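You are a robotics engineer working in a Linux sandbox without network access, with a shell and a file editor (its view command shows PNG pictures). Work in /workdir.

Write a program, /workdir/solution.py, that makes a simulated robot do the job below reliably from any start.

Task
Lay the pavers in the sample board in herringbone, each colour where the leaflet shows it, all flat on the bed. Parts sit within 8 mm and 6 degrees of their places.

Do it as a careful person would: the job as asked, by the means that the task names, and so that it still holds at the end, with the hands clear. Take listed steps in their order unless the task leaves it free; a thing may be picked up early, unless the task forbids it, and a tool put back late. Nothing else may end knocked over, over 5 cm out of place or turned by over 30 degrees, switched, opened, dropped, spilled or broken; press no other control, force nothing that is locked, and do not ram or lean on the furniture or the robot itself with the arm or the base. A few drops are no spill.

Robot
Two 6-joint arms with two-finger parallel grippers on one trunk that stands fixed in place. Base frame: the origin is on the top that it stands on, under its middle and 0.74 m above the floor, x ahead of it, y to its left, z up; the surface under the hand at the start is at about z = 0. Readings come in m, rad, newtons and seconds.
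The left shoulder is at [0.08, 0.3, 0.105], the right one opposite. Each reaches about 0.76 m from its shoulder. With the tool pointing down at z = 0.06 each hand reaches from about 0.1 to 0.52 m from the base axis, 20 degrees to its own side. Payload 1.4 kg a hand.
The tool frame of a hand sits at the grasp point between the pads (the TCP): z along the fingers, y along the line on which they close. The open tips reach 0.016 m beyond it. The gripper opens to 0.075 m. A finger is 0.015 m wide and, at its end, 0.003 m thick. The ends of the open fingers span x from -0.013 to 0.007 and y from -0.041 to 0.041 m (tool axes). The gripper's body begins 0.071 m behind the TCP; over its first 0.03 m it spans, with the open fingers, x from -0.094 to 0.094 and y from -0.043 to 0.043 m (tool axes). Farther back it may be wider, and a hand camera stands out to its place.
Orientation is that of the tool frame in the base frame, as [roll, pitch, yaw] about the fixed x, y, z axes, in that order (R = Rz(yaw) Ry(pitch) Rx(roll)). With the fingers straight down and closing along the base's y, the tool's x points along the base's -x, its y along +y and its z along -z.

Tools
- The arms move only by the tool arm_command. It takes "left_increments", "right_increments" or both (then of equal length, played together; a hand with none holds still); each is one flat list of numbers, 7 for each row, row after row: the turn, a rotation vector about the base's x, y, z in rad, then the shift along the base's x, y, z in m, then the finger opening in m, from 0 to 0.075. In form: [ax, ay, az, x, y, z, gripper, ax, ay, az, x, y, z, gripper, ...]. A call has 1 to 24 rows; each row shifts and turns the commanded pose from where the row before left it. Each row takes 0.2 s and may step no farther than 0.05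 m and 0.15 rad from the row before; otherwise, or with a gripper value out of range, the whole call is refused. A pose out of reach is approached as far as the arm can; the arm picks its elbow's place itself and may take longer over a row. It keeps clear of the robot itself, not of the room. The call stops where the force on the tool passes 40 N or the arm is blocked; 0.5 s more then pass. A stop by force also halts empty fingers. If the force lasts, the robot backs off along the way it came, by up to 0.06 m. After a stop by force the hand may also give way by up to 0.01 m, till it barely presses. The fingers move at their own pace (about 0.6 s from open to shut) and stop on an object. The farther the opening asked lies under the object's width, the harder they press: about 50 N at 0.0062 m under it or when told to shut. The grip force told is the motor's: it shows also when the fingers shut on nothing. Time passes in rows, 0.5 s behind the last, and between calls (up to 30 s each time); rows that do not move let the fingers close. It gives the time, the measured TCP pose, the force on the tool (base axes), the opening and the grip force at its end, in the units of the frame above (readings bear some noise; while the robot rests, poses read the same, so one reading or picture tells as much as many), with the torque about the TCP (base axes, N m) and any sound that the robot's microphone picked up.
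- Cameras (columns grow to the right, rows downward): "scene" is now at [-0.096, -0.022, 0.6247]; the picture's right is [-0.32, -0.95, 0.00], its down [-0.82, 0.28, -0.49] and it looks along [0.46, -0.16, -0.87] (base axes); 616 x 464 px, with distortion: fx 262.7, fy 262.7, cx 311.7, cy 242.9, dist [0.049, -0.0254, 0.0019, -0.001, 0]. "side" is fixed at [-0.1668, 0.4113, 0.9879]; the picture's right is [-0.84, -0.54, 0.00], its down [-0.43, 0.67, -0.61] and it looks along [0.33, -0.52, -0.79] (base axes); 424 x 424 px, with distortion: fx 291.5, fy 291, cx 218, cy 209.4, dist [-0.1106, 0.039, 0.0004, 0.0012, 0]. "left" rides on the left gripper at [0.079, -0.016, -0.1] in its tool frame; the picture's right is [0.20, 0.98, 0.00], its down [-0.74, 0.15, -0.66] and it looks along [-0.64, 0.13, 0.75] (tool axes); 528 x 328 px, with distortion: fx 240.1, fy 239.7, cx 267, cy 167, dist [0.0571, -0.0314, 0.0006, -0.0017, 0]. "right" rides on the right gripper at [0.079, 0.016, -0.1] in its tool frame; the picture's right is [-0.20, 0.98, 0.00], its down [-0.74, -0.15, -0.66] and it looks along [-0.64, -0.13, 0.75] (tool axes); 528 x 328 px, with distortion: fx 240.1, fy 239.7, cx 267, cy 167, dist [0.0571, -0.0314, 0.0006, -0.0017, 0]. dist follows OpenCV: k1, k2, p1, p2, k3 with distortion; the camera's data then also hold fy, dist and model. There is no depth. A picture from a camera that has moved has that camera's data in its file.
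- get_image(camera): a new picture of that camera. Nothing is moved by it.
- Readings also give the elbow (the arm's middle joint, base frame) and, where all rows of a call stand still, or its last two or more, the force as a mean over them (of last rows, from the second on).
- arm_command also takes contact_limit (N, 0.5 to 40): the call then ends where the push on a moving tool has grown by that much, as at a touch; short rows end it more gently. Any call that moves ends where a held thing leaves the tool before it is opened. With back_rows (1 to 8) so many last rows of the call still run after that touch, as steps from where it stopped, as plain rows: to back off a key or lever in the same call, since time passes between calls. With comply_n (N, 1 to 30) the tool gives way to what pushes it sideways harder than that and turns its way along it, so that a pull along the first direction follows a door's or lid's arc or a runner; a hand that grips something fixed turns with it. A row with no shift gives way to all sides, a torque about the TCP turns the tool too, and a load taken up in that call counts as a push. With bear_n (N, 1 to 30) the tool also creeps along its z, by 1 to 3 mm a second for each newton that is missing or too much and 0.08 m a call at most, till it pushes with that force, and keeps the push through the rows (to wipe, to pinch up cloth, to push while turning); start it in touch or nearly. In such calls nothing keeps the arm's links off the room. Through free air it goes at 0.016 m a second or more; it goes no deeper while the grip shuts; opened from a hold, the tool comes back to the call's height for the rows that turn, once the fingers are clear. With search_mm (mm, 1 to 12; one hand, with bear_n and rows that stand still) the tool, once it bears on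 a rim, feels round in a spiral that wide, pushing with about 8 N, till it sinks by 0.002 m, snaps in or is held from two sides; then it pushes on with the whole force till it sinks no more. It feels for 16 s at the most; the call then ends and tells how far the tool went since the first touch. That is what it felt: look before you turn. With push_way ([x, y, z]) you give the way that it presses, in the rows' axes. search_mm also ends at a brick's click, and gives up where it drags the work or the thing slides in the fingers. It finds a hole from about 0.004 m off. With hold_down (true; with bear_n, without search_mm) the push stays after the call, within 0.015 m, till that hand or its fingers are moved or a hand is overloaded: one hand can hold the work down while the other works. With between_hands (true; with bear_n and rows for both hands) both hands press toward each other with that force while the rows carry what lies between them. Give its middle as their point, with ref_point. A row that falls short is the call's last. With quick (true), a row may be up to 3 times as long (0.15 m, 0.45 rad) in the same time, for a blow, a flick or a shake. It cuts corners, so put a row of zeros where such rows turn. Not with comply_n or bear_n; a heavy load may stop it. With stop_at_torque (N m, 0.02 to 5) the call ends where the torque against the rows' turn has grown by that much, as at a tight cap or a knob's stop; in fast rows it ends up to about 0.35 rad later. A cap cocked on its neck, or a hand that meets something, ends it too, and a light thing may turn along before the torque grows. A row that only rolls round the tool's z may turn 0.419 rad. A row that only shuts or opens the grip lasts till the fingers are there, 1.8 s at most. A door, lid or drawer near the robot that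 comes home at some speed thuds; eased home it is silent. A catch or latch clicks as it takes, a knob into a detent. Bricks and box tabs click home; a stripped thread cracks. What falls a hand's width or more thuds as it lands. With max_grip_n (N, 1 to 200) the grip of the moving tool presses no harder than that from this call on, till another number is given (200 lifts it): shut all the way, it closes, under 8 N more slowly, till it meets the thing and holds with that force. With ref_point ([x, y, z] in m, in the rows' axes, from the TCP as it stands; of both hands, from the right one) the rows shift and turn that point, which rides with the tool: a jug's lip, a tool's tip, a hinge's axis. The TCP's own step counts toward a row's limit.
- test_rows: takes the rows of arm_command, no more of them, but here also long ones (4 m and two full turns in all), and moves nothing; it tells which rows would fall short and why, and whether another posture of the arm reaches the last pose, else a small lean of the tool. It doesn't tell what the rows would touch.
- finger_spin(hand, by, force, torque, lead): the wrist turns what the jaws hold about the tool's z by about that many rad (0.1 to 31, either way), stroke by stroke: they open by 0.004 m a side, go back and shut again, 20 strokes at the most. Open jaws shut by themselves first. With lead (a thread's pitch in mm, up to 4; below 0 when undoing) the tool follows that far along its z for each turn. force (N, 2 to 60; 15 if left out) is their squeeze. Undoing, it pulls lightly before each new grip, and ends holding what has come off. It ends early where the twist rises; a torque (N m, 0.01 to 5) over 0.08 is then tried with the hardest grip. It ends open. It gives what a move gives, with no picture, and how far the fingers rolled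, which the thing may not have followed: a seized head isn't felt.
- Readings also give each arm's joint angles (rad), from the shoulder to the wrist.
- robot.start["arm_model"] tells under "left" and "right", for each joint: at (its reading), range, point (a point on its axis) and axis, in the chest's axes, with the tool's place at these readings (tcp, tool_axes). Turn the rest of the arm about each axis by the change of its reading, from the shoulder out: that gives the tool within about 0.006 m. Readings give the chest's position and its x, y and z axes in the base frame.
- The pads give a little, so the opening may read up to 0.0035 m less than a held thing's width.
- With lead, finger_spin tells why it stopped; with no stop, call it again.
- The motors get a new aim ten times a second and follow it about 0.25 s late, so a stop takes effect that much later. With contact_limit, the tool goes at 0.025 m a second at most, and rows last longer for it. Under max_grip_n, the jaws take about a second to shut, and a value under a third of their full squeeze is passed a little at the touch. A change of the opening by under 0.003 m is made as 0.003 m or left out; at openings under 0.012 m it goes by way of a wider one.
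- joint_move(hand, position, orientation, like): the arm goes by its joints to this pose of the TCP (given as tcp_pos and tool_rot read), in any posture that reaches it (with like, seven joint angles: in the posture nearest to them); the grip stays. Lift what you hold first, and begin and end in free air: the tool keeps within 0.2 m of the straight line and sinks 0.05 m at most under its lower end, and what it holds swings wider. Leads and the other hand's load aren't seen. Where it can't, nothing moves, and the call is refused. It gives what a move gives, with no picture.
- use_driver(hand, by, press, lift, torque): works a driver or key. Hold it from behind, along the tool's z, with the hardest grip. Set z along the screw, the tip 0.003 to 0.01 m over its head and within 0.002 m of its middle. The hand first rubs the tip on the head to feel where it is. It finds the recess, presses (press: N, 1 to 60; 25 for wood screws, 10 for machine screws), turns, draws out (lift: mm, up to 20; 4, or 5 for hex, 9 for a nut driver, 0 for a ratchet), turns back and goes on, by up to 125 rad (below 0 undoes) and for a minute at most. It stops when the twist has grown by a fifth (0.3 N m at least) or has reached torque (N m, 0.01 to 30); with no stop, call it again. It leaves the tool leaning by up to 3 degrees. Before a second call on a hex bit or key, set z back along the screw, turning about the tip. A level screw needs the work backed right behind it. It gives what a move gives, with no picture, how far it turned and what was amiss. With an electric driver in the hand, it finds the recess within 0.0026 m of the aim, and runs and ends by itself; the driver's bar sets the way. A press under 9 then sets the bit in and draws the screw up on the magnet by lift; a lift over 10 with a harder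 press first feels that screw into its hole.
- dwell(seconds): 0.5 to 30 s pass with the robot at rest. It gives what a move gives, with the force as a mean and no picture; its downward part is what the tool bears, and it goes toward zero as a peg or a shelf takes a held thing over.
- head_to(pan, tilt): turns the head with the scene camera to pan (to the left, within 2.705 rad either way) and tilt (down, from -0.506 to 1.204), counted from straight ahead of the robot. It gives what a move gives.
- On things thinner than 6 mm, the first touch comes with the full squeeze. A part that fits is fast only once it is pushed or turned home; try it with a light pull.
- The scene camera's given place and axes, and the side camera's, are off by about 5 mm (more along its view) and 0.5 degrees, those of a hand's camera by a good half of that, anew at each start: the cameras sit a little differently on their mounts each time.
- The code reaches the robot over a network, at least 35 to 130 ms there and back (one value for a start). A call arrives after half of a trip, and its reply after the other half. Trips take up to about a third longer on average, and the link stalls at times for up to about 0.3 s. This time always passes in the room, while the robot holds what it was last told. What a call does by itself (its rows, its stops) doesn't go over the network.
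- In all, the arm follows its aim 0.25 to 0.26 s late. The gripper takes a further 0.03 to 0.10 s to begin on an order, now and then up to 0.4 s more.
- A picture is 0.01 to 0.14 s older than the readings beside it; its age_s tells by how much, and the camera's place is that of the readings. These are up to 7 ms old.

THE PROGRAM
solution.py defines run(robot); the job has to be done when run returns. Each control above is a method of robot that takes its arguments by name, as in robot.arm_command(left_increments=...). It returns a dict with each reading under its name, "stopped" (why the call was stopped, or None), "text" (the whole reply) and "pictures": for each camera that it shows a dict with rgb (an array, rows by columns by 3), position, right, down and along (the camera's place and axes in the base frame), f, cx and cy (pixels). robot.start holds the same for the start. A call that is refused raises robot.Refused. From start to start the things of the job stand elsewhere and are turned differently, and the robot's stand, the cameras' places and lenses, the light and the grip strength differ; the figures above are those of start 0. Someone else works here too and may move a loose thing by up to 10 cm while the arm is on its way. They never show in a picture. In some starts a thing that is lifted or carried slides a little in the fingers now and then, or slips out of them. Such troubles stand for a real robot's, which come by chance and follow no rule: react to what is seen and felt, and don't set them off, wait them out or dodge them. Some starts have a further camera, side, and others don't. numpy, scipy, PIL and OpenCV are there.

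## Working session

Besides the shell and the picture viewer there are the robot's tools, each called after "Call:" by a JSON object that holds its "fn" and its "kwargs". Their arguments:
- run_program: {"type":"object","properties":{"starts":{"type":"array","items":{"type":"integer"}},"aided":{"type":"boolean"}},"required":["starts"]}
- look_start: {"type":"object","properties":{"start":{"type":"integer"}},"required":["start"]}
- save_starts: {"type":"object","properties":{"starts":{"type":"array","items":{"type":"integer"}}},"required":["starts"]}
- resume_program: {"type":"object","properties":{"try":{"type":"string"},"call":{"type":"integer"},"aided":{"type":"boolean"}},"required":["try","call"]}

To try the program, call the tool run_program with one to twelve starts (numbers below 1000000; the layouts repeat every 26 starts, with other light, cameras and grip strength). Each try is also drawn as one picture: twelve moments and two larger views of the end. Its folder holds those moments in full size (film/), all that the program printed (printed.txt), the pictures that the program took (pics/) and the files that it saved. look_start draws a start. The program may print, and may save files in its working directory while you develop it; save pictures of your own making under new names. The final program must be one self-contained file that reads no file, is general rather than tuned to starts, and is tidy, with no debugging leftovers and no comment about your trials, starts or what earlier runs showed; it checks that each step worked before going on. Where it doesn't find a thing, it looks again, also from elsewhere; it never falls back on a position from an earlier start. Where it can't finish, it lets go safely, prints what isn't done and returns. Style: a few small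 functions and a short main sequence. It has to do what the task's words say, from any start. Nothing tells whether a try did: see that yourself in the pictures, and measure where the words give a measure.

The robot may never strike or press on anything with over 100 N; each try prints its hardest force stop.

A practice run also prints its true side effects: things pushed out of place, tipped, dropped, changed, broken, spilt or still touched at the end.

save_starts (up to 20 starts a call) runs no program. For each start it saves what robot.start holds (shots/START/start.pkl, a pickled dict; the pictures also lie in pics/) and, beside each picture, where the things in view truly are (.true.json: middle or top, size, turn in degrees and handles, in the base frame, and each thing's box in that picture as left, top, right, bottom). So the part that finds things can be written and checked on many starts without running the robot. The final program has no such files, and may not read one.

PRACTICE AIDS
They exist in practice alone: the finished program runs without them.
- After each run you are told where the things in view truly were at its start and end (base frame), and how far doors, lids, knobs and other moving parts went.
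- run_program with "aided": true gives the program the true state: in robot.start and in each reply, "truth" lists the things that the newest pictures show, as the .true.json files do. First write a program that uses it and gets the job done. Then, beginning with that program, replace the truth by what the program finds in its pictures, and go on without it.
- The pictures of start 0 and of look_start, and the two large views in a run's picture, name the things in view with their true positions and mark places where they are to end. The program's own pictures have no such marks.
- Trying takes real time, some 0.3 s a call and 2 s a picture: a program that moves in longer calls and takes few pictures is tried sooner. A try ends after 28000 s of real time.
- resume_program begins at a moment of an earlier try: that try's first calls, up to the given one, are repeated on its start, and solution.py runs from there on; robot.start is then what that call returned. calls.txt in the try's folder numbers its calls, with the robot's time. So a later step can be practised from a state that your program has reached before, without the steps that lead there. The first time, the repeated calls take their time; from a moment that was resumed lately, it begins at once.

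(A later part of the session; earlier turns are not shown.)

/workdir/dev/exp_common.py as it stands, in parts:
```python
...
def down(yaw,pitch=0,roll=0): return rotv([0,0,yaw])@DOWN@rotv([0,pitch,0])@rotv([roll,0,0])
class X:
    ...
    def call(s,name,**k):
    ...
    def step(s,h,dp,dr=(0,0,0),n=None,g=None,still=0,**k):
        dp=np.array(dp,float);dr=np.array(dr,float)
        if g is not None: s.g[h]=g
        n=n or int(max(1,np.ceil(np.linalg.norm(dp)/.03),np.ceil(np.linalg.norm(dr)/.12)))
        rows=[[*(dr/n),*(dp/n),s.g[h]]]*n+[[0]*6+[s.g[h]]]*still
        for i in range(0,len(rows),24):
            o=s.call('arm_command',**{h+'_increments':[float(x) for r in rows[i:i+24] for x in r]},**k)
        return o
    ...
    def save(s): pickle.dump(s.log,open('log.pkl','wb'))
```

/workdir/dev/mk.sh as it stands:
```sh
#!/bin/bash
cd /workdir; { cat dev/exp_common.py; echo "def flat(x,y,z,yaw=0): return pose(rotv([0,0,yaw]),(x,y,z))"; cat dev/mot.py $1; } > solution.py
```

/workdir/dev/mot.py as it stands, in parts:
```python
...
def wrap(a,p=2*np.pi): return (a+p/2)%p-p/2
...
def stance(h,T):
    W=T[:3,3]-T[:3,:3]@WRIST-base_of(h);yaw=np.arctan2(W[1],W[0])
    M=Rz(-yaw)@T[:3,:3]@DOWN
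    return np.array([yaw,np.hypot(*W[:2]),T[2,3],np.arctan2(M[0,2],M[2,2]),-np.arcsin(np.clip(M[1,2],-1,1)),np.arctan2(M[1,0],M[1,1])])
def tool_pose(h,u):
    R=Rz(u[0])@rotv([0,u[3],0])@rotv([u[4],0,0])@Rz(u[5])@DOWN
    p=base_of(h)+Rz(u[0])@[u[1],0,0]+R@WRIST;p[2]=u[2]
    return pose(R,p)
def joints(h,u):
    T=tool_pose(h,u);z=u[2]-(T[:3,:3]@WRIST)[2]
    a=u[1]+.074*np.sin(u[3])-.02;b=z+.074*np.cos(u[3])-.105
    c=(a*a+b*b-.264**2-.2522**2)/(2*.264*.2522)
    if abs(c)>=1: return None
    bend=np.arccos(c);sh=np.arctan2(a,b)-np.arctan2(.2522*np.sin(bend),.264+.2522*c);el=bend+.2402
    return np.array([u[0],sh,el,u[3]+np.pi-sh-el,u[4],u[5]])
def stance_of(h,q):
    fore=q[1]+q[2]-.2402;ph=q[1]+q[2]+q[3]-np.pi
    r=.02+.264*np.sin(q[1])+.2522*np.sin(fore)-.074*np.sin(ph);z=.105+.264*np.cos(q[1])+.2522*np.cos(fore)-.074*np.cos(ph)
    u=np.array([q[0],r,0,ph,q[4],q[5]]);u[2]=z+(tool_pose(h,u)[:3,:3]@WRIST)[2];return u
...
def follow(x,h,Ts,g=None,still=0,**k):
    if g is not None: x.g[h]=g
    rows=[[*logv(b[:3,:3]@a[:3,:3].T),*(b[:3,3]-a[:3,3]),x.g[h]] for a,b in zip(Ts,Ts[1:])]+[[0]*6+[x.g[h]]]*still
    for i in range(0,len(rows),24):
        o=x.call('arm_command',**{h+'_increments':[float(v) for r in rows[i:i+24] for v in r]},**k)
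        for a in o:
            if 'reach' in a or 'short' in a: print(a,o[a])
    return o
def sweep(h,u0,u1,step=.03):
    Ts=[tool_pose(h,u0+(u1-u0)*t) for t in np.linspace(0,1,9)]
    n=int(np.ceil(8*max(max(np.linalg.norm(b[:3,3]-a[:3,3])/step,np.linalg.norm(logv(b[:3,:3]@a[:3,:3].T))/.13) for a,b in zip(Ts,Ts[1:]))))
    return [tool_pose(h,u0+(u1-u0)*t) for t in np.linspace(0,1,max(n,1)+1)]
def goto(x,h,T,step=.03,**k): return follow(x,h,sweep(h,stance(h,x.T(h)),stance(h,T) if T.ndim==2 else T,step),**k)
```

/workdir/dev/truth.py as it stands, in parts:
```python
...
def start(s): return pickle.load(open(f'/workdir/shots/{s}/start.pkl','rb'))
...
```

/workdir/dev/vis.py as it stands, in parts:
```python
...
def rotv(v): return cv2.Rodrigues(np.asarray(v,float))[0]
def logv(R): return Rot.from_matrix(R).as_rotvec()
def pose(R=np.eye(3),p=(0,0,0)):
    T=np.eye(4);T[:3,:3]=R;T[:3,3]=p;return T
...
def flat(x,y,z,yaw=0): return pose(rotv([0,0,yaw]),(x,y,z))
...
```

```bash
cd /workdir; cat >> dev/mot.py <<'E'
BACK=np.array([.02,.05,.045,-.095,.04,.05])
def settle(x,h,T,still=2):
    u0=stance(h,x.T(h));u1=stance(h,T);uv=stance_of(h,joints(h,u1)-BACK)
    a=sweep(h,u0,uv);b=[tool_pose(h,uv+(u1-uv)*t) for t in(.45,.8,1)]
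    return follow(x,h,a+a[-1:]+b,still=still)
E
cat > dev/exp3.py <<'E'
def run(robot):
    x=X(robot);h='right';rng=np.random.default_rng(1)
    np.set_printoptions(precision=1,suppress=True,linewidth=160)
    def err(T): M=x.T(h);return np.r_[(M[:3,3]-T[:3,3])*1e3,np.degrees(logv(M[:3,:3]@T[:3,:3].T))]
    def go(T,n=2,**k):
        for i in range(n): goto(x,h,T,still=1,**k)
    def pic(c=h): return x.call('get_image',camera=c)
    try:
        tr=robot.start['truth'];b=tr[0];B=flat(*b['centre'][:2],0,np.radians(b['yaw']))@flat(0,-.0165,0)
        for i in range(14):
            while True:
                p=B[:3,3]+[rng.uniform(-.12,.06),rng.uniform(-.12,.12),rng.uniform(.06,.11)];T=pose(down(rng.uniform(-1.8,1.8),rng.uniform(-.2,.2)),p)
                q=joints(h,stance(h,T))
                if q is not None and q[2]>.6 and q[3]<1.42 and abs(q[5])<1.85: break
            goto(x,h,pose(x.T(h)[:3,:3],[*x.T(h)[:2,3],.09]));go(T,1);settle(x,h,T);pic()
        ps=[t for t in tr if t['name']=='clay paver'];ps.sort(key=lambda t:abs(np.hypot(t['centre'][0]-.06,t['centre'][1]+.3)-.33));t=ps[0]
        c=t['centre'];a=np.arctan2(c[1]+.3,c[0]-.06);R=down(wrap(np.radians(t['yaw'])-a,np.pi)+a)
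        go(pose(R,[*c[:2],.1]),1);go(pose(R,[*c[:2],.06]));pic();go(pose(R,[*c[:2],.025]),2);x.step(h,[0,0,0],g=0.0,still=1);x.step(h,[0,0,.08],n=4);pic()
        for yaw,off in[(0,[0,0]),(1.57,[-.04,-.06]),(-1.2,[.04,.08])]:
            T=pose(down(yaw),B[:3,3]+[*off,.085]);go(pose(T[:3,:3],[*T[:2,3],.1]),1)
            for k in range(3): settle(x,h,T);print('settle',err(T))
            for k in range(4):
                T=pose(rotv(rng.normal(size=3)*.015)@T[:3,:3],T[:3,3]+rng.normal(size=3)*[.002,.002,.0005])
                settle(x,h,T);print('shift ',err(T));pic()
            T=pose(T[:3,:3],T[:3,3]-[0,0,.022]);x.step(h,[0,0,-.022],n=4,still=2);print('down  ',err(T));pic()
            x.step(h,[0,0,.04])
    finally: x.save()
E
dev/mk.sh dev/exp3.py
```

```text
(no output)
```

Call:
{"fn": "run_program", "kwargs": {"starts": [11,9,23], "aided": true}}

```text
start 11: the program ran to its end; ended at 160 s after 110 calls; force stops 1, the hardest at 40 N; side effects: none; picture: runs/006_start11/film.png
truly, at the start (base frame, m): sample board middle [0.386, -0.228, 0.013], turned -88.0 degrees; clay paver middle [0.334, 0.025, 0.013], turned -12.0 degrees; clay paver middle [0.206, -0.479, 0.013], turned -123.0 degrees; clay paver middle [0.21, 0.168, 0.013], turned 132.0 degrees; clay paver middle [0.57, -0.539, 0.013], turned 162.0 degrees; clay paver middle [0.531, 0.165, 0.013], turned -165.0 degrees; clay paver middle [0.322, -0.475, 0.013], turned 0.0 degrees; clay paver middle [0.111, 0.005, 0.013], turned -72.0 degrees; clay paver middle [0.335, -0.638, 0.013], turned -62.0 degrees; clay paver middle [0.469, 0.01, 0.013], turned 7.0 degrees; clay paver middle [0.419, -0.747, 0.013], turned -5.0 degrees; half paver middle [0.179, -0.343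, 0.013], turned 52.0 degrees; half paver middle [0.424, -0.508, 0.013], turned 112.0 degrees; half paver middle [0.419, 0.236, 0.013], turned 16.0 degrees; half paver middle [0.186, -0.686, 0.013], turned -78.0 degrees; box of joint sand middle [0.718, 0.31, 0.085], turned -81.0 degrees
truly, at the end (base frame, m): sample board middle [0.386, -0.228, 0.013], turned -88.0 degrees; clay paver middle [0.334, 0.025, 0.013], turned -12.0 degrees; clay paver middle [0.206, -0.479, 0.013], turned -123.0 degrees; clay paver middle [0.21, 0.168, 0.013], turned 132.0 degrees; clay paver middle [0.57, -0.539, 0.013], turned 162.0 degrees; clay paver middle [0.531, 0.165, 0.013], turned -165.0 degrees; clay paver middle [0.286, -0.507, 0.025], turned 5.0 degrees; clay paver middle [0.111, 0.005, 0.013], turned -72.0 degrees; clay paver middle [0.335, -0.638, 0.013], turned -62.0 degrees; clay paver middle [0.469, 0.01, 0.013], turned 7.0 degrees; clay paver middle [0.419, -0.747, 0.013], turned -5.0 degrees; half paver middle [0.179, -0.343, 0.013], turned 52.0 degrees; half paver middle [0.424, -0.508, 0.013], turned 112.0 degrees; half paver middle [0.419, 0.236, 0.013], turned 16.0 degrees; half paver middle [0.186, -0.686, 0.013], turned -78.0 degrees; leaflet middle [0.661, -0.24, 0.133], turned -96.0 degrees
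STOPPED stopped in row 2 (right hand): the force on the tool passed its limit at 40 N (the readings are from after the stop); the commanded pose is now the measured one
settle [ 1.7 -1.1 12.5 -0.1 -1.9 -1.5]
settle [ 0.5 -0.   0.1 -0.3  0.1 -0.2]
settle [-0.3  0.9  2.4  0.4 -0.3 -0. ]
shift  [ 1.1 -0.8 -0.3 -0.3 -0.4 -0.1]
shift  [ 0.  -0.1 -0.6  0.1  0.   0.1]
shift  [ 1.1  0.4 -0.4 -0.   0.1  0.2]
shift  [-2.   0.2  0.3  0.1  0.2 -0.4]
down   [-1.4  0.4  0.6  0.2  0.1 -0.2]
settle [-1.8 -4.   7.9 -1.3 -1.2  0.3]
settle [-0.1  0.1 -0.2  0.2  0.2 -0.1]
settle [ 0.5 -0.1 -0.6 -0.1 -0.5  0.1]
shift  [ 0.6 -0.2  1.5  0.1  0.3 -0. ]
shift  [-0.2 -0.  -2.  -0.1  0.4  0. ]
shift  [ 0.1  0.3  1.   0.1 -0.6  0.1]
shift  [-1.1  0.2 -0.5  0.2  0.3  0. ]
down   [1.3 0.8 0.1 0.1 0.2 0.1]
settle [ 4.2 -2.1  6.6 -1.2 -1.  -1.3]
settle [-0.5 -0.  -1.9  0.1  0.1 -0. ]
settle [ 1.  -0.4  1.1 -0.1  0.2  0.1]
shift  [-0.2  0.2  0.7 -0.  -0.1  0. ]
shift  [-0.6 -1.  -0.3 -0.1 -0.1  0. ]
shift  [ 0.9  1.5 -0.7  0.3  0.1 -0.2]
shift  [-1.5  0.1 -0.9 -0.   0.3  0.2]
down   [-1.2  0.5  0.7  0.   0.   0.2]

start 9: the program ran to its end; ended at 168 s after 110 calls; force stops 0; side effects: none; picture: runs/006_start9/film.png
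truly, at the start (base frame, m): sample board middle [0.33, -0.156, 0.013], turned -88.0 degrees; clay paver middle [0.126, -0.015, 0.013], turned -110.0 degrees; clay paver middle [0.095, -0.486, 0.013], turned 100.0 degrees; clay paver middle [0.269, 0.229, 0.013], turned -143.0 degrees; clay paver middle [0.431, -0.467, 0.013], turned 2.0 degrees; clay paver middle [0.591, 0.096, 0.013], turned 70.0 degrees; clay paver middle [0.3, -0.414, 0.013], turned -115.0 degrees; clay paver middle [0.236, 0.102, 0.013], turned 0.0 degrees; clay paver middle [0.221, -0.623, 0.013], turned -43.0 degrees; clay paver middle [0.417, 0.274, 0.013], turned -150.0 degrees; clay paver middle [0.577, -0.57, 0.013], turned 77.0 degrees; half paver middle [0.136, 0.116, 0.013], turned 18.0 degrees; half paver middle [0.068, -0.155, 0.013], turned 102.0 degrees; half paver middle [0.356, 0.119, 0.013], turned -26.0 degrees; half paver middle [0.342, -0.651, 0.013], turned 22.0 degrees; leaflet middle [0.608, -0.252, 0.133], turned -93.0 degrees
truly, at the end (base frame, m): sample board middle [0.33, -0.156, 0.013], turned -88.0 degrees; clay paver middle [0.126, -0.015, 0.013], turned -110.0 degrees; clay paver middle [0.095, -0.486, 0.013], turned 100.0 degrees; clay paver middle [0.269, 0.229, 0.013], turned -143.0 degrees; clay paver middle [0.431, -0.467, 0.013], turned 2.0 degrees; clay paver middle [0.591, 0.096, 0.013], turned 70.0 degrees; clay paver middle [0.3, -0.414, 0.013], turned -115.0 degrees; clay paver middle [0.236, 0.102, 0.013], turned 0.0 degrees; clay paver middle [0.222, -0.623, 0.013], turned -42.0 degrees; clay paver middle [0.417, 0.274, 0.013], turned -150.0 degrees; clay paver middle [0.577, -0.57, 0.013], turned 77.0 degrees; half paver middle [0.136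, 0.116, 0.013], turned 18.0 degrees; half paver middle [0.068, -0.155, 0.013], turned 102.0 degrees; half paver middle [0.356, 0.119, 0.013], turned -26.0 degrees; half paver middle [0.342, -0.651, 0.013], turned 22.0 degrees; box of joint sand middle [0.668, 0.36, 0.085], turned -81.0 degrees
settle [-1.1 -2.6  8.3 -0.5 -1.4 -1.3]
settle [-0.2  0.2 -0.1 -0.   0.4 -0.1]
settle [-0.   0.2  0.6  0.2 -0.2  0. ]
shift  [ 0.1 -0.   0.3 -0.2  0.2  0.1]
shift  [-0.7 -0.2 -0.2  0.1 -0.3 -0.1]
shift  [1.1 0.3 0.7 0.1 0.2 0.3]
shift  [-0.2 -0.3  0.3  0.1 -0.  -0.2]
down   [-0.5  0.5  0.5  0.1 -0.2 -0.2]
settle [-1.2 -2.7  6.6 -1.  -0.5  0.2]
settle [-1.1 -0.6 -0.7  0.1 -0.   0. ]
settle [ 0.6 -1.   0.2 -0.1  0.1 -0.1]
shift  [-0.4 -0.4 -0.4  0.1 -0.  -0. ]
shift  [-0.1 -1.2  1.   0.1  0.   0. ]
shift  [ 0.2  2.1 -0.4  0.1 -0.1  0.2]
shift  [-1.  -1.2 -0.3 -0.3  0.1 -0.1]
down   [ 0.2  0.5 -0.2 -0.2 -0.2  0.1]
settle [ 7.4 -1.4  9.7 -0.4 -0.9 -1.7]
settle [-2.3  0.5 -3.9 -0.3  0.2  0.3]
settle [ 3.2  0.6  1.5  0.1 -0.  -0. ]
shift  [-1.5 -0.6 -1.1 -0.1 -0.1  0. ]
shift  [ 1.1  1.4 -0.5  0.1 -0.4 -0.2]
shift  [-2.5 -2.3  1.   0.1  0.2 -0. ]
shift  [ 2.2  0.9 -0.   0.1 -0.   0.1]
down   [ 1.7  1.4  0.4  0.1 -0.   0.2]

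start 23: the program ran to its end; ended at 161 s after 110 calls; force stops 0; side effects: none; picture: runs/006_start23/film.png
truly, at the start (base frame, m): sample board middle [0.397, -0.214, 0.013], turned -96.0 degrees; clay paver middle [0.064, 0.145, 0.013], turned -154.0 degrees; clay paver middle [0.268, -0.518, 0.013], turned 4.0 degrees; clay paver middle [0.313, 0.27, 0.013], turned 45.0 degrees; clay paver middle [0.492, -0.73, 0.013], turned 53.0 degrees; clay paver middle [0.349, 0.015, 0.013], turned -179.0 degrees; clay paver middle [0.307, -0.445, 0.013], turned 3.0 degrees; clay paver middle [0.168, 0.021, 0.013], turned -153.0 degrees; clay paver middle [0.127, -0.586, 0.013], turned 53.0 degrees; clay paver middle [0.341, 0.128, 0.013], turned 33.0 degrees; clay paver middle [0.439, -0.553, 0.013], turned 36.0 degrees; half paver middle [0.125, -0.168, 0.013], turned -102.0 degrees; half paver middle [0.194, -0.377, 0.013], turned -98.0 degrees; half paver middle [0.556, 0.205, 0.013], turned -102.0 degrees; half paver middle [0.261, -0.684, 0.013], turned 74.0 degrees; box of joint sand middle [0.718, 0.36, 0.085], turned -81.0 degrees
truly, at the end (base frame, m): sample board middle [0.397, -0.214, 0.013], turned -96.0 degrees; clay paver middle [0.064, 0.145, 0.013], turned -154.0 degrees; clay paver middle [0.268, -0.518, 0.013], turned 4.0 degrees; clay paver middle [0.313, 0.27, 0.013], turned 45.0 degrees; clay paver middle [0.492, -0.73, 0.013], turned 53.0 degrees; clay paver middle [0.349, 0.015, 0.013], turned -179.0 degrees; clay paver middle [0.307, -0.445, 0.013], turned 3.0 degrees; clay paver middle [0.115, -0.061, 0.013], turned -157.0 degrees; clay paver middle [0.127, -0.586, 0.013], turned 53.0 degrees; clay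 paver middle [0.341, 0.128, 0.013], turned 33.0 degrees; clay paver middle [0.439, -0.553, 0.013], turned 36.0 degrees; half paver middle [0.125, -0.168, 0.013], turned -102.0 degrees; half paver middle [0.194, -0.377, 0.013], turned -98.0 degrees; half paver middle [0.556, 0.205, 0.013], turned -102.0 degrees; half paver middle [0.261, -0.684, 0.013], turned 74.0 degrees; leaflet middle [0.671, -0.214, 0.133], turned -92.0 degrees
settle [ 2.1 -3.5 16.4  0.7 -2.  -0.2]
settle [ 0.4 -0.2 -0.2 -0.   0.1  0.1]
settle [-0.7  1.   0.6 -0.1 -0.3 -0.5]
shift  [-1.6  1.1 -1.8  0.3  0.3  0.6]
shift  [ 0.8 -0.5  0.9  0.  -0.5 -0.1]
shift  [ 1.1 -0.2  0.3 -0.   0.2 -0.5]
shift  [-1.3 -1.5  0.1 -0.   0.1  0.3]
down   [ 0.  -0.9  1.2 -0.   0.   0.3]
settle [ 0.7 -4.7  8.6 -1.  -1.9  0.6]
settle [ 0.1 -0.4  0.3 -0.1  0.  -0.1]
settle [0.5 0.6 0.3 0.3 0.  0. ]
shift  [-1.5  0.  -1.5 -0.2  0.2 -0.1]
shift  [ 0.6  0.6 -0.8  0.1 -0.1  0.1]
shift  [-0.2 -1.   0.4 -0.2  0.1 -0.2]
shift  [ 0.1  1.  -1.4  0.1  0.1  0.2]
down   [ 0.5  1.3  1.5  0.2 -0.2  0.4]
settle [ 2.8 -1.7  6.8 -1.3 -0.5 -1.2]
settle [ 0.7  1.2 -0.1  0.1  0.1 -0. ]
settle [ 0.1 -1.3 -1.5 -0.3 -0.  -0.2]
shift  [-0.   0.3  2.2  0.2 -0.2 -0. ]
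shift  [ 0.5 -0.2 -0.7  0.2  0.3  0.1]
shift  [-0.3 -0.3  0.1 -0.1 -0.2  0.2]
shift  [-1.  -0.3 -0.4 -0.  -0.  -0.2]
down   [ 0.8  0.5  0.9  0.  -0.3 -0.1]
```

```bash
cd /workdir && ls -la . dev runs shots | head -120 && cat dev/mk.sh && cat dev/exp_common.py && cat dev/mot.py
```

```text
.:
total 36
drwxr-xr-x  7 agent agent 4096 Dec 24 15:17 .
drwxr-xr-x 22 root  root  4096 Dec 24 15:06 ..
drwxr-xr-x  2 agent agent 4096 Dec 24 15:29 dev
drwxr-xr-x  2 agent agent 4096 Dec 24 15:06 pics
drwxr-xr-x  8 agent agent 4096 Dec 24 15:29 runs
drwxr-xr-x 42 agent agent 4096 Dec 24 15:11 shots
-rw-r--r--  1 agent agent 6071 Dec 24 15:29 solution.py
drwxr-xr-x  3 agent agent 4096 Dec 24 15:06 start0

dev:
total 88
drwxr-xr-x 2 agent agent 4096 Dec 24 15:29 .
drwxr-xr-x 7 agent agent 4096 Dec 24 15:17 ..
-rw-r--r-- 1 agent agent 1226 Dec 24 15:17 exp1.py
-rw-r--r-- 1 agent agent 1563 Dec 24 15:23 exp2.py
-rw-r--r-- 1 agent agent 1874 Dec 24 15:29 exp3.py
-rw-r--r-- 1 agent agent 1650 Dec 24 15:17 exp_common.py
-rw-r--r-- 1 agent agent  669 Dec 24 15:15 kin.py
-rwxr-xr-x 1 agent agent  153 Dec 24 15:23 mk.sh
-rw-r--r-- 1 agent agent  831 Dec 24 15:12 mont.py
-rw-r--r-- 1 agent agent 2487 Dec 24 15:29 mot.py
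-rw-r--r-- 1 agent agent  986 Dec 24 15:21 t1.py
-rw-r--r-- 1 agent agent 2706 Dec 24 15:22 t2.py
-rw-r--r-- 1 agent agent  511 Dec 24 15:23 t3.py
-rw-r--r-- 1 agent agent  769 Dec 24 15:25 t4.py
-rw-r--r-- 1 agent agent  711 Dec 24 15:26 t5.py
-rw-r--r-- 1 agent agent 1578 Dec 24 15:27 t6.py
-rw-r--r-- 1 agent agent 2026 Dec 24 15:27 t7.py
-rw-r--r-- 1 agent agent 1377 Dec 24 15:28 t8.py
-rw-r--r-- 1 agent agent 1248 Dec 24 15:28 t9.py
-rw-r--r-- 1 agent agent 1880 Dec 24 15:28 truth.py
-rw-r--r-- 1 agent agent 7280 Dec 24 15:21 vis.py

runs:
total 32
drwxr-xr-x 8 agent agent 4096 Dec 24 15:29 .
drwxr-xr-x 7 agent agent 4096 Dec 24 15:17 ..
drwxr-xr-x 3 agent agent 4096 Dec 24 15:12 003_start19
drwxr-xr-x 4 agent agent 4096 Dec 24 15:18 004_start19
drwxr-xr-x 4 agent agent 4096 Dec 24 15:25 005_start19
drwxr-xr-x 4 agent agent 4096 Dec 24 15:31 006_start11
drwxr-xr-x 4 agent agent 4096 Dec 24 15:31 006_start23
drwxr-xr-x 4 agent agent 4096 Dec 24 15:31 006_start9

shots:
total 168
drwxr-xr-x 42 agent agent 4096 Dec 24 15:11 .
drwxr-xr-x  7 agent agent 4096 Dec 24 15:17 ..
drwxr-xr-x  3 agent agent 4096 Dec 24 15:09 0
drwxr-xr-x  3 agent agent 4096 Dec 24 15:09 1
drwxr-xr-x  3 agent agent 4096 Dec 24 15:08 10
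drwxr-xr-x  3 agent agent 4096 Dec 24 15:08 11
drwxr-xr-x  3 agent agent 4096 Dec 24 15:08 12
drwxr-xr-x  3 agent agent 4096 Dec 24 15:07 13
drwxr-xr-x  3 agent agent 4096 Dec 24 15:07 14
drwxr-xr-x  3 agent agent 4096 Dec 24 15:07 15
drwxr-xr-x  3 agent agent 4096 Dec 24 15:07 16
drwxr-xr-x  3 agent agent 4096 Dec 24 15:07 17
drwxr-xr-x  3 agent agent 4096 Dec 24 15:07 18
drwxr-xr-x  3 agent agent 4096 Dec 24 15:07 19
drwxr-xr-x  3 agent agent 4096 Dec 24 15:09 2
drwxr-xr-x  3 agent agent 4096 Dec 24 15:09 20
drwxr-xr-x  3 agent agent 4096 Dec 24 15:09 21
drwxr-xr-x  3 agent agent 4096 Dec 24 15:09 22
drwxr-xr-x  3 agent agent 4096 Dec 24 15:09 23
drwxr-xr-x  3 agent agent 4096 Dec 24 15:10 24
drwxr-xr-x  3 agent agent 4096 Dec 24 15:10 25
drwxr-xr-x  3 agent agent 4096 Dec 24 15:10 26
drwxr-xr-x  3 agent agent 4096 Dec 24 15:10 27
drwxr-xr-x  3 agent agent 4096 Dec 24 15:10 28
drwxr-xr-x  3 agent agent 4096 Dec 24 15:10 29
drwxr-xr-x  3 agent agent 4096 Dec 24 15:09 3
drwxr-xr-x  3 agent agent 4096 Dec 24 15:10 30
drwxr-xr-x  3 agent agent 4096 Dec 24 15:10 31
drwxr-xr-x  3 agent agent 4096 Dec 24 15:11 32
drwxr-xr-x  3 agent agent 4096 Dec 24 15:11 33
drwxr-xr-x  3 agent agent 4096 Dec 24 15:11 34
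drwxr-xr-x  3 agent agent 4096 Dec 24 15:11 35
drwxr-xr-x  3 agent agent 4096 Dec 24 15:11 36
drwxr-xr-x  3 agent agent 4096 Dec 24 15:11 37
drwxr-xr-x  3 agent agent 4096 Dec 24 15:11 38
drwxr-xr-x  3 agent agent 4096 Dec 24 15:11 39
drwxr-xr-x  3 agent agent 4096 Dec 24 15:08 4
drwxr-xr-x  3 agent agent 4096 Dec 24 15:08 5
drwxr-xr-x  3 agent agent 4096 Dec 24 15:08 6
drwxr-xr-x  3 agent agent 4096 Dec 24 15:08 7
drwxr-xr-x  3 agent agent 4096 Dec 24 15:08 8
drwxr-xr-x  3 agent agent 4096 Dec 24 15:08 9
#!/bin/bash
cd /workdir; { cat dev/exp_common.py; echo "def flat(x,y,z,yaw=0): return pose(rotv([0,0,yaw]),(x,y,z))"; cat dev/mot.py $1; } > solution.py
import numpy as np, pickle, time
from scipy.spatial.transform import Rotation as Rot
def rotv(v): return Rot.from_rotvec(v).as_matrix()
def logv(R): return Rot.from_matrix(R).as_rotvec()
def pose(R,p):
    T=np.eye(4);T[:3,:3]=R;T[:3,3]=p;return T
DOWN=np.diag([-1.,1,-1])
def down(yaw,pitch=0,roll=0): return rotv([0,0,yaw])@DOWN@rotv([0,pitch,0])@rotv([roll,0,0])
class X:
    def __init__(s,robot):
        s.r=robot;s.log=[('start',{},robot.start)];s.last=robot.start;s.g={'left':.075,'right':.075}
    def call(s,name,**k):
        t=time.time()
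        try: o=getattr(s.r,name)(**k)
        except s.r.Refused as e:
            print('REFUSED',name,e); s.log.append((name,k,{'refused':str(e)})); return None
        s.log.append((name,k,{a:(dict(b) if a=='pictures' else b) for a,b in o.items()}))
        if 'left_tcp_pos' in o: s.last=o
        if o.get('stopped'): print('STOPPED',o['stopped'])
        return o
    def T(s,h): return pose(Rot.from_euler('xyz',s.last[h+'_tool_rot']).as_matrix(),s.last[h+'_tcp_pos'])
    def step(s,h,dp,dr=(0,0,0),n=None,g=None,still=0,**k):
        dp=np.array(dp,float);dr=np.array(dr,float)
        if g is not None: s.g[h]=g
        n=n or int(max(1,np.ceil(np.linalg.norm(dp)/.03),np.ceil(np.linalg.norm(dr)/.12)))
        rows=[[*(dr/n),*(dp/n),s.g[h]]]*n+[[0]*6+[s.g[h]]]*still
        for i in range(0,len(rows),24):
            o=s.call('arm_command',**{h+'_increments':[float(x) for r in rows[i:i+24] for x in r]},**k)
        return o
    def go(s,h,R,p,**k):
        T=s.T(h); return s.step(h,np.array(p)-T[:3,3],logv(R@T[:3,:3].T),**k)
    def save(s): pickle.dump(s.log,open('log.pkl','wb'))
SIDE={'left':1,'right':-1}
WRIST=np.array([.044,0,.1663])
def Rz(a): return rotv([0,0,a])
def wrap(a,p=2*np.pi): return (a+p/2)%p-p/2
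def base_of(h): return np.array([.06,.3*SIDE[h],0])
def stance(h,T):
    W=T[:3,3]-T[:3,:3]@WRIST-base_of(h);yaw=np.arctan2(W[1],W[0])
    M=Rz(-yaw)@T[:3,:3]@DOWN
    return np.array([yaw,np.hypot(*W[:2]),T[2,3],np.arctan2(M[0,2],M[2,2]),-np.arcsin(np.clip(M[1,2],-1,1)),np.arctan2(M[1,0],M[1,1])])
def tool_pose(h,u):
    R=Rz(u[0])@rotv([0,u[3],0])@rotv([u[4],0,0])@Rz(u[5])@DOWN
    p=base_of(h)+Rz(u[0])@[u[1],0,0]+R@WRIST;p[2]=u[2]
    return pose(R,p)
def joints(h,u):
    T=tool_pose(h,u);z=u[2]-(T[:3,:3]@WRIST)[2]
    a=u[1]+.074*np.sin(u[3])-.02;b=z+.074*np.cos(u[3])-.105
    c=(a*a+b*b-.264**2-.2522**2)/(2*.264*.2522)
    if abs(c)>=1: return None
    bend=np.arccos(c);sh=np.arctan2(a,b)-np.arctan2(.2522*np.sin(bend),.264+.2522*c);el=bend+.2402
    return np.array([u[0],sh,el,u[3]+np.pi-sh-el,u[4],u[5]])
def stance_of(h,q):
    fore=q[1]+q[2]-.2402;ph=q[1]+q[2]+q[3]-np.pi
    r=.02+.264*np.sin(q[1])+.2522*np.sin(fore)-.074*np.sin(ph);z=.105+.264*np.cos(q[1])+.2522*np.cos(fore)-.074*np.cos(ph)
    u=np.array([q[0],r,0,ph,q[4],q[5]]);u[2]=z+(tool_pose(h,u)[:3,:3]@WRIST)[2];return u
def read_joints(h,o):
    q=np.delete(np.array(o[h+'_joint angles']),2);s=SIDE[h]
    return np.array([-s*q[0],q[1],q[2],q[3],s*(q[4]-np.pi/2),s*q[5]])
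def follow(x,h,Ts,g=None,still=0,**k):
    if g is not None: x.g[h]=g
    rows=[[*logv(b[:3,:3]@a[:3,:3].T),*(b[:3,3]-a[:3,3]),x.g[h]] for a,b in zip(Ts,Ts[1:])]+[[0]*6+[x.g[h]]]*still
    for i in range(0,len(rows),24):
        o=x.call('arm_command',**{h+'_increments':[float(v) for r in rows[i:i+24] for v in r]},**k)
        for a in o:
            if 'reach' in a or 'short' in a: print(a,o[a])
    return o
def sweep(h,u0,u1,step=.03):
    Ts=[tool_pose(h,u0+(u1-u0)*t) for t in np.linspace(0,1,9)]
    n=int(np.ceil(8*max(max(np.linalg.norm(b[:3,3]-a[:3,3])/step,np.linalg.norm(logv(b[:3,:3]@a[:3,:3].T))/.13) for a,b in zip(Ts,Ts[1:]))))
    return [tool_pose(h,u0+(u1-u0)*t) for t in np.linspace(0,1,max(n,1)+1)]
def goto(x,h,T,step=.03,**k): return follow(x,h,sweep(h,stance(h,x.T(h)),stance(h,T) if T.ndim==2 else T,step),**k)
BACK=np.array([.02,.05,.045,-.095,.04,.05])
def settle(x,h,T,still=2):
    u0=stance(h,x.T(h));u1=stance(h,T);uv=stance_of(h,joints(h,u1)-BACK)
    a=sweep(h,u0,uv);b=[tool_pose(h,uv+(u1-uv)*t) for t in(.45,.8,1)]
    return follow(x,h,a+a[-1:]+b,still=still)
```

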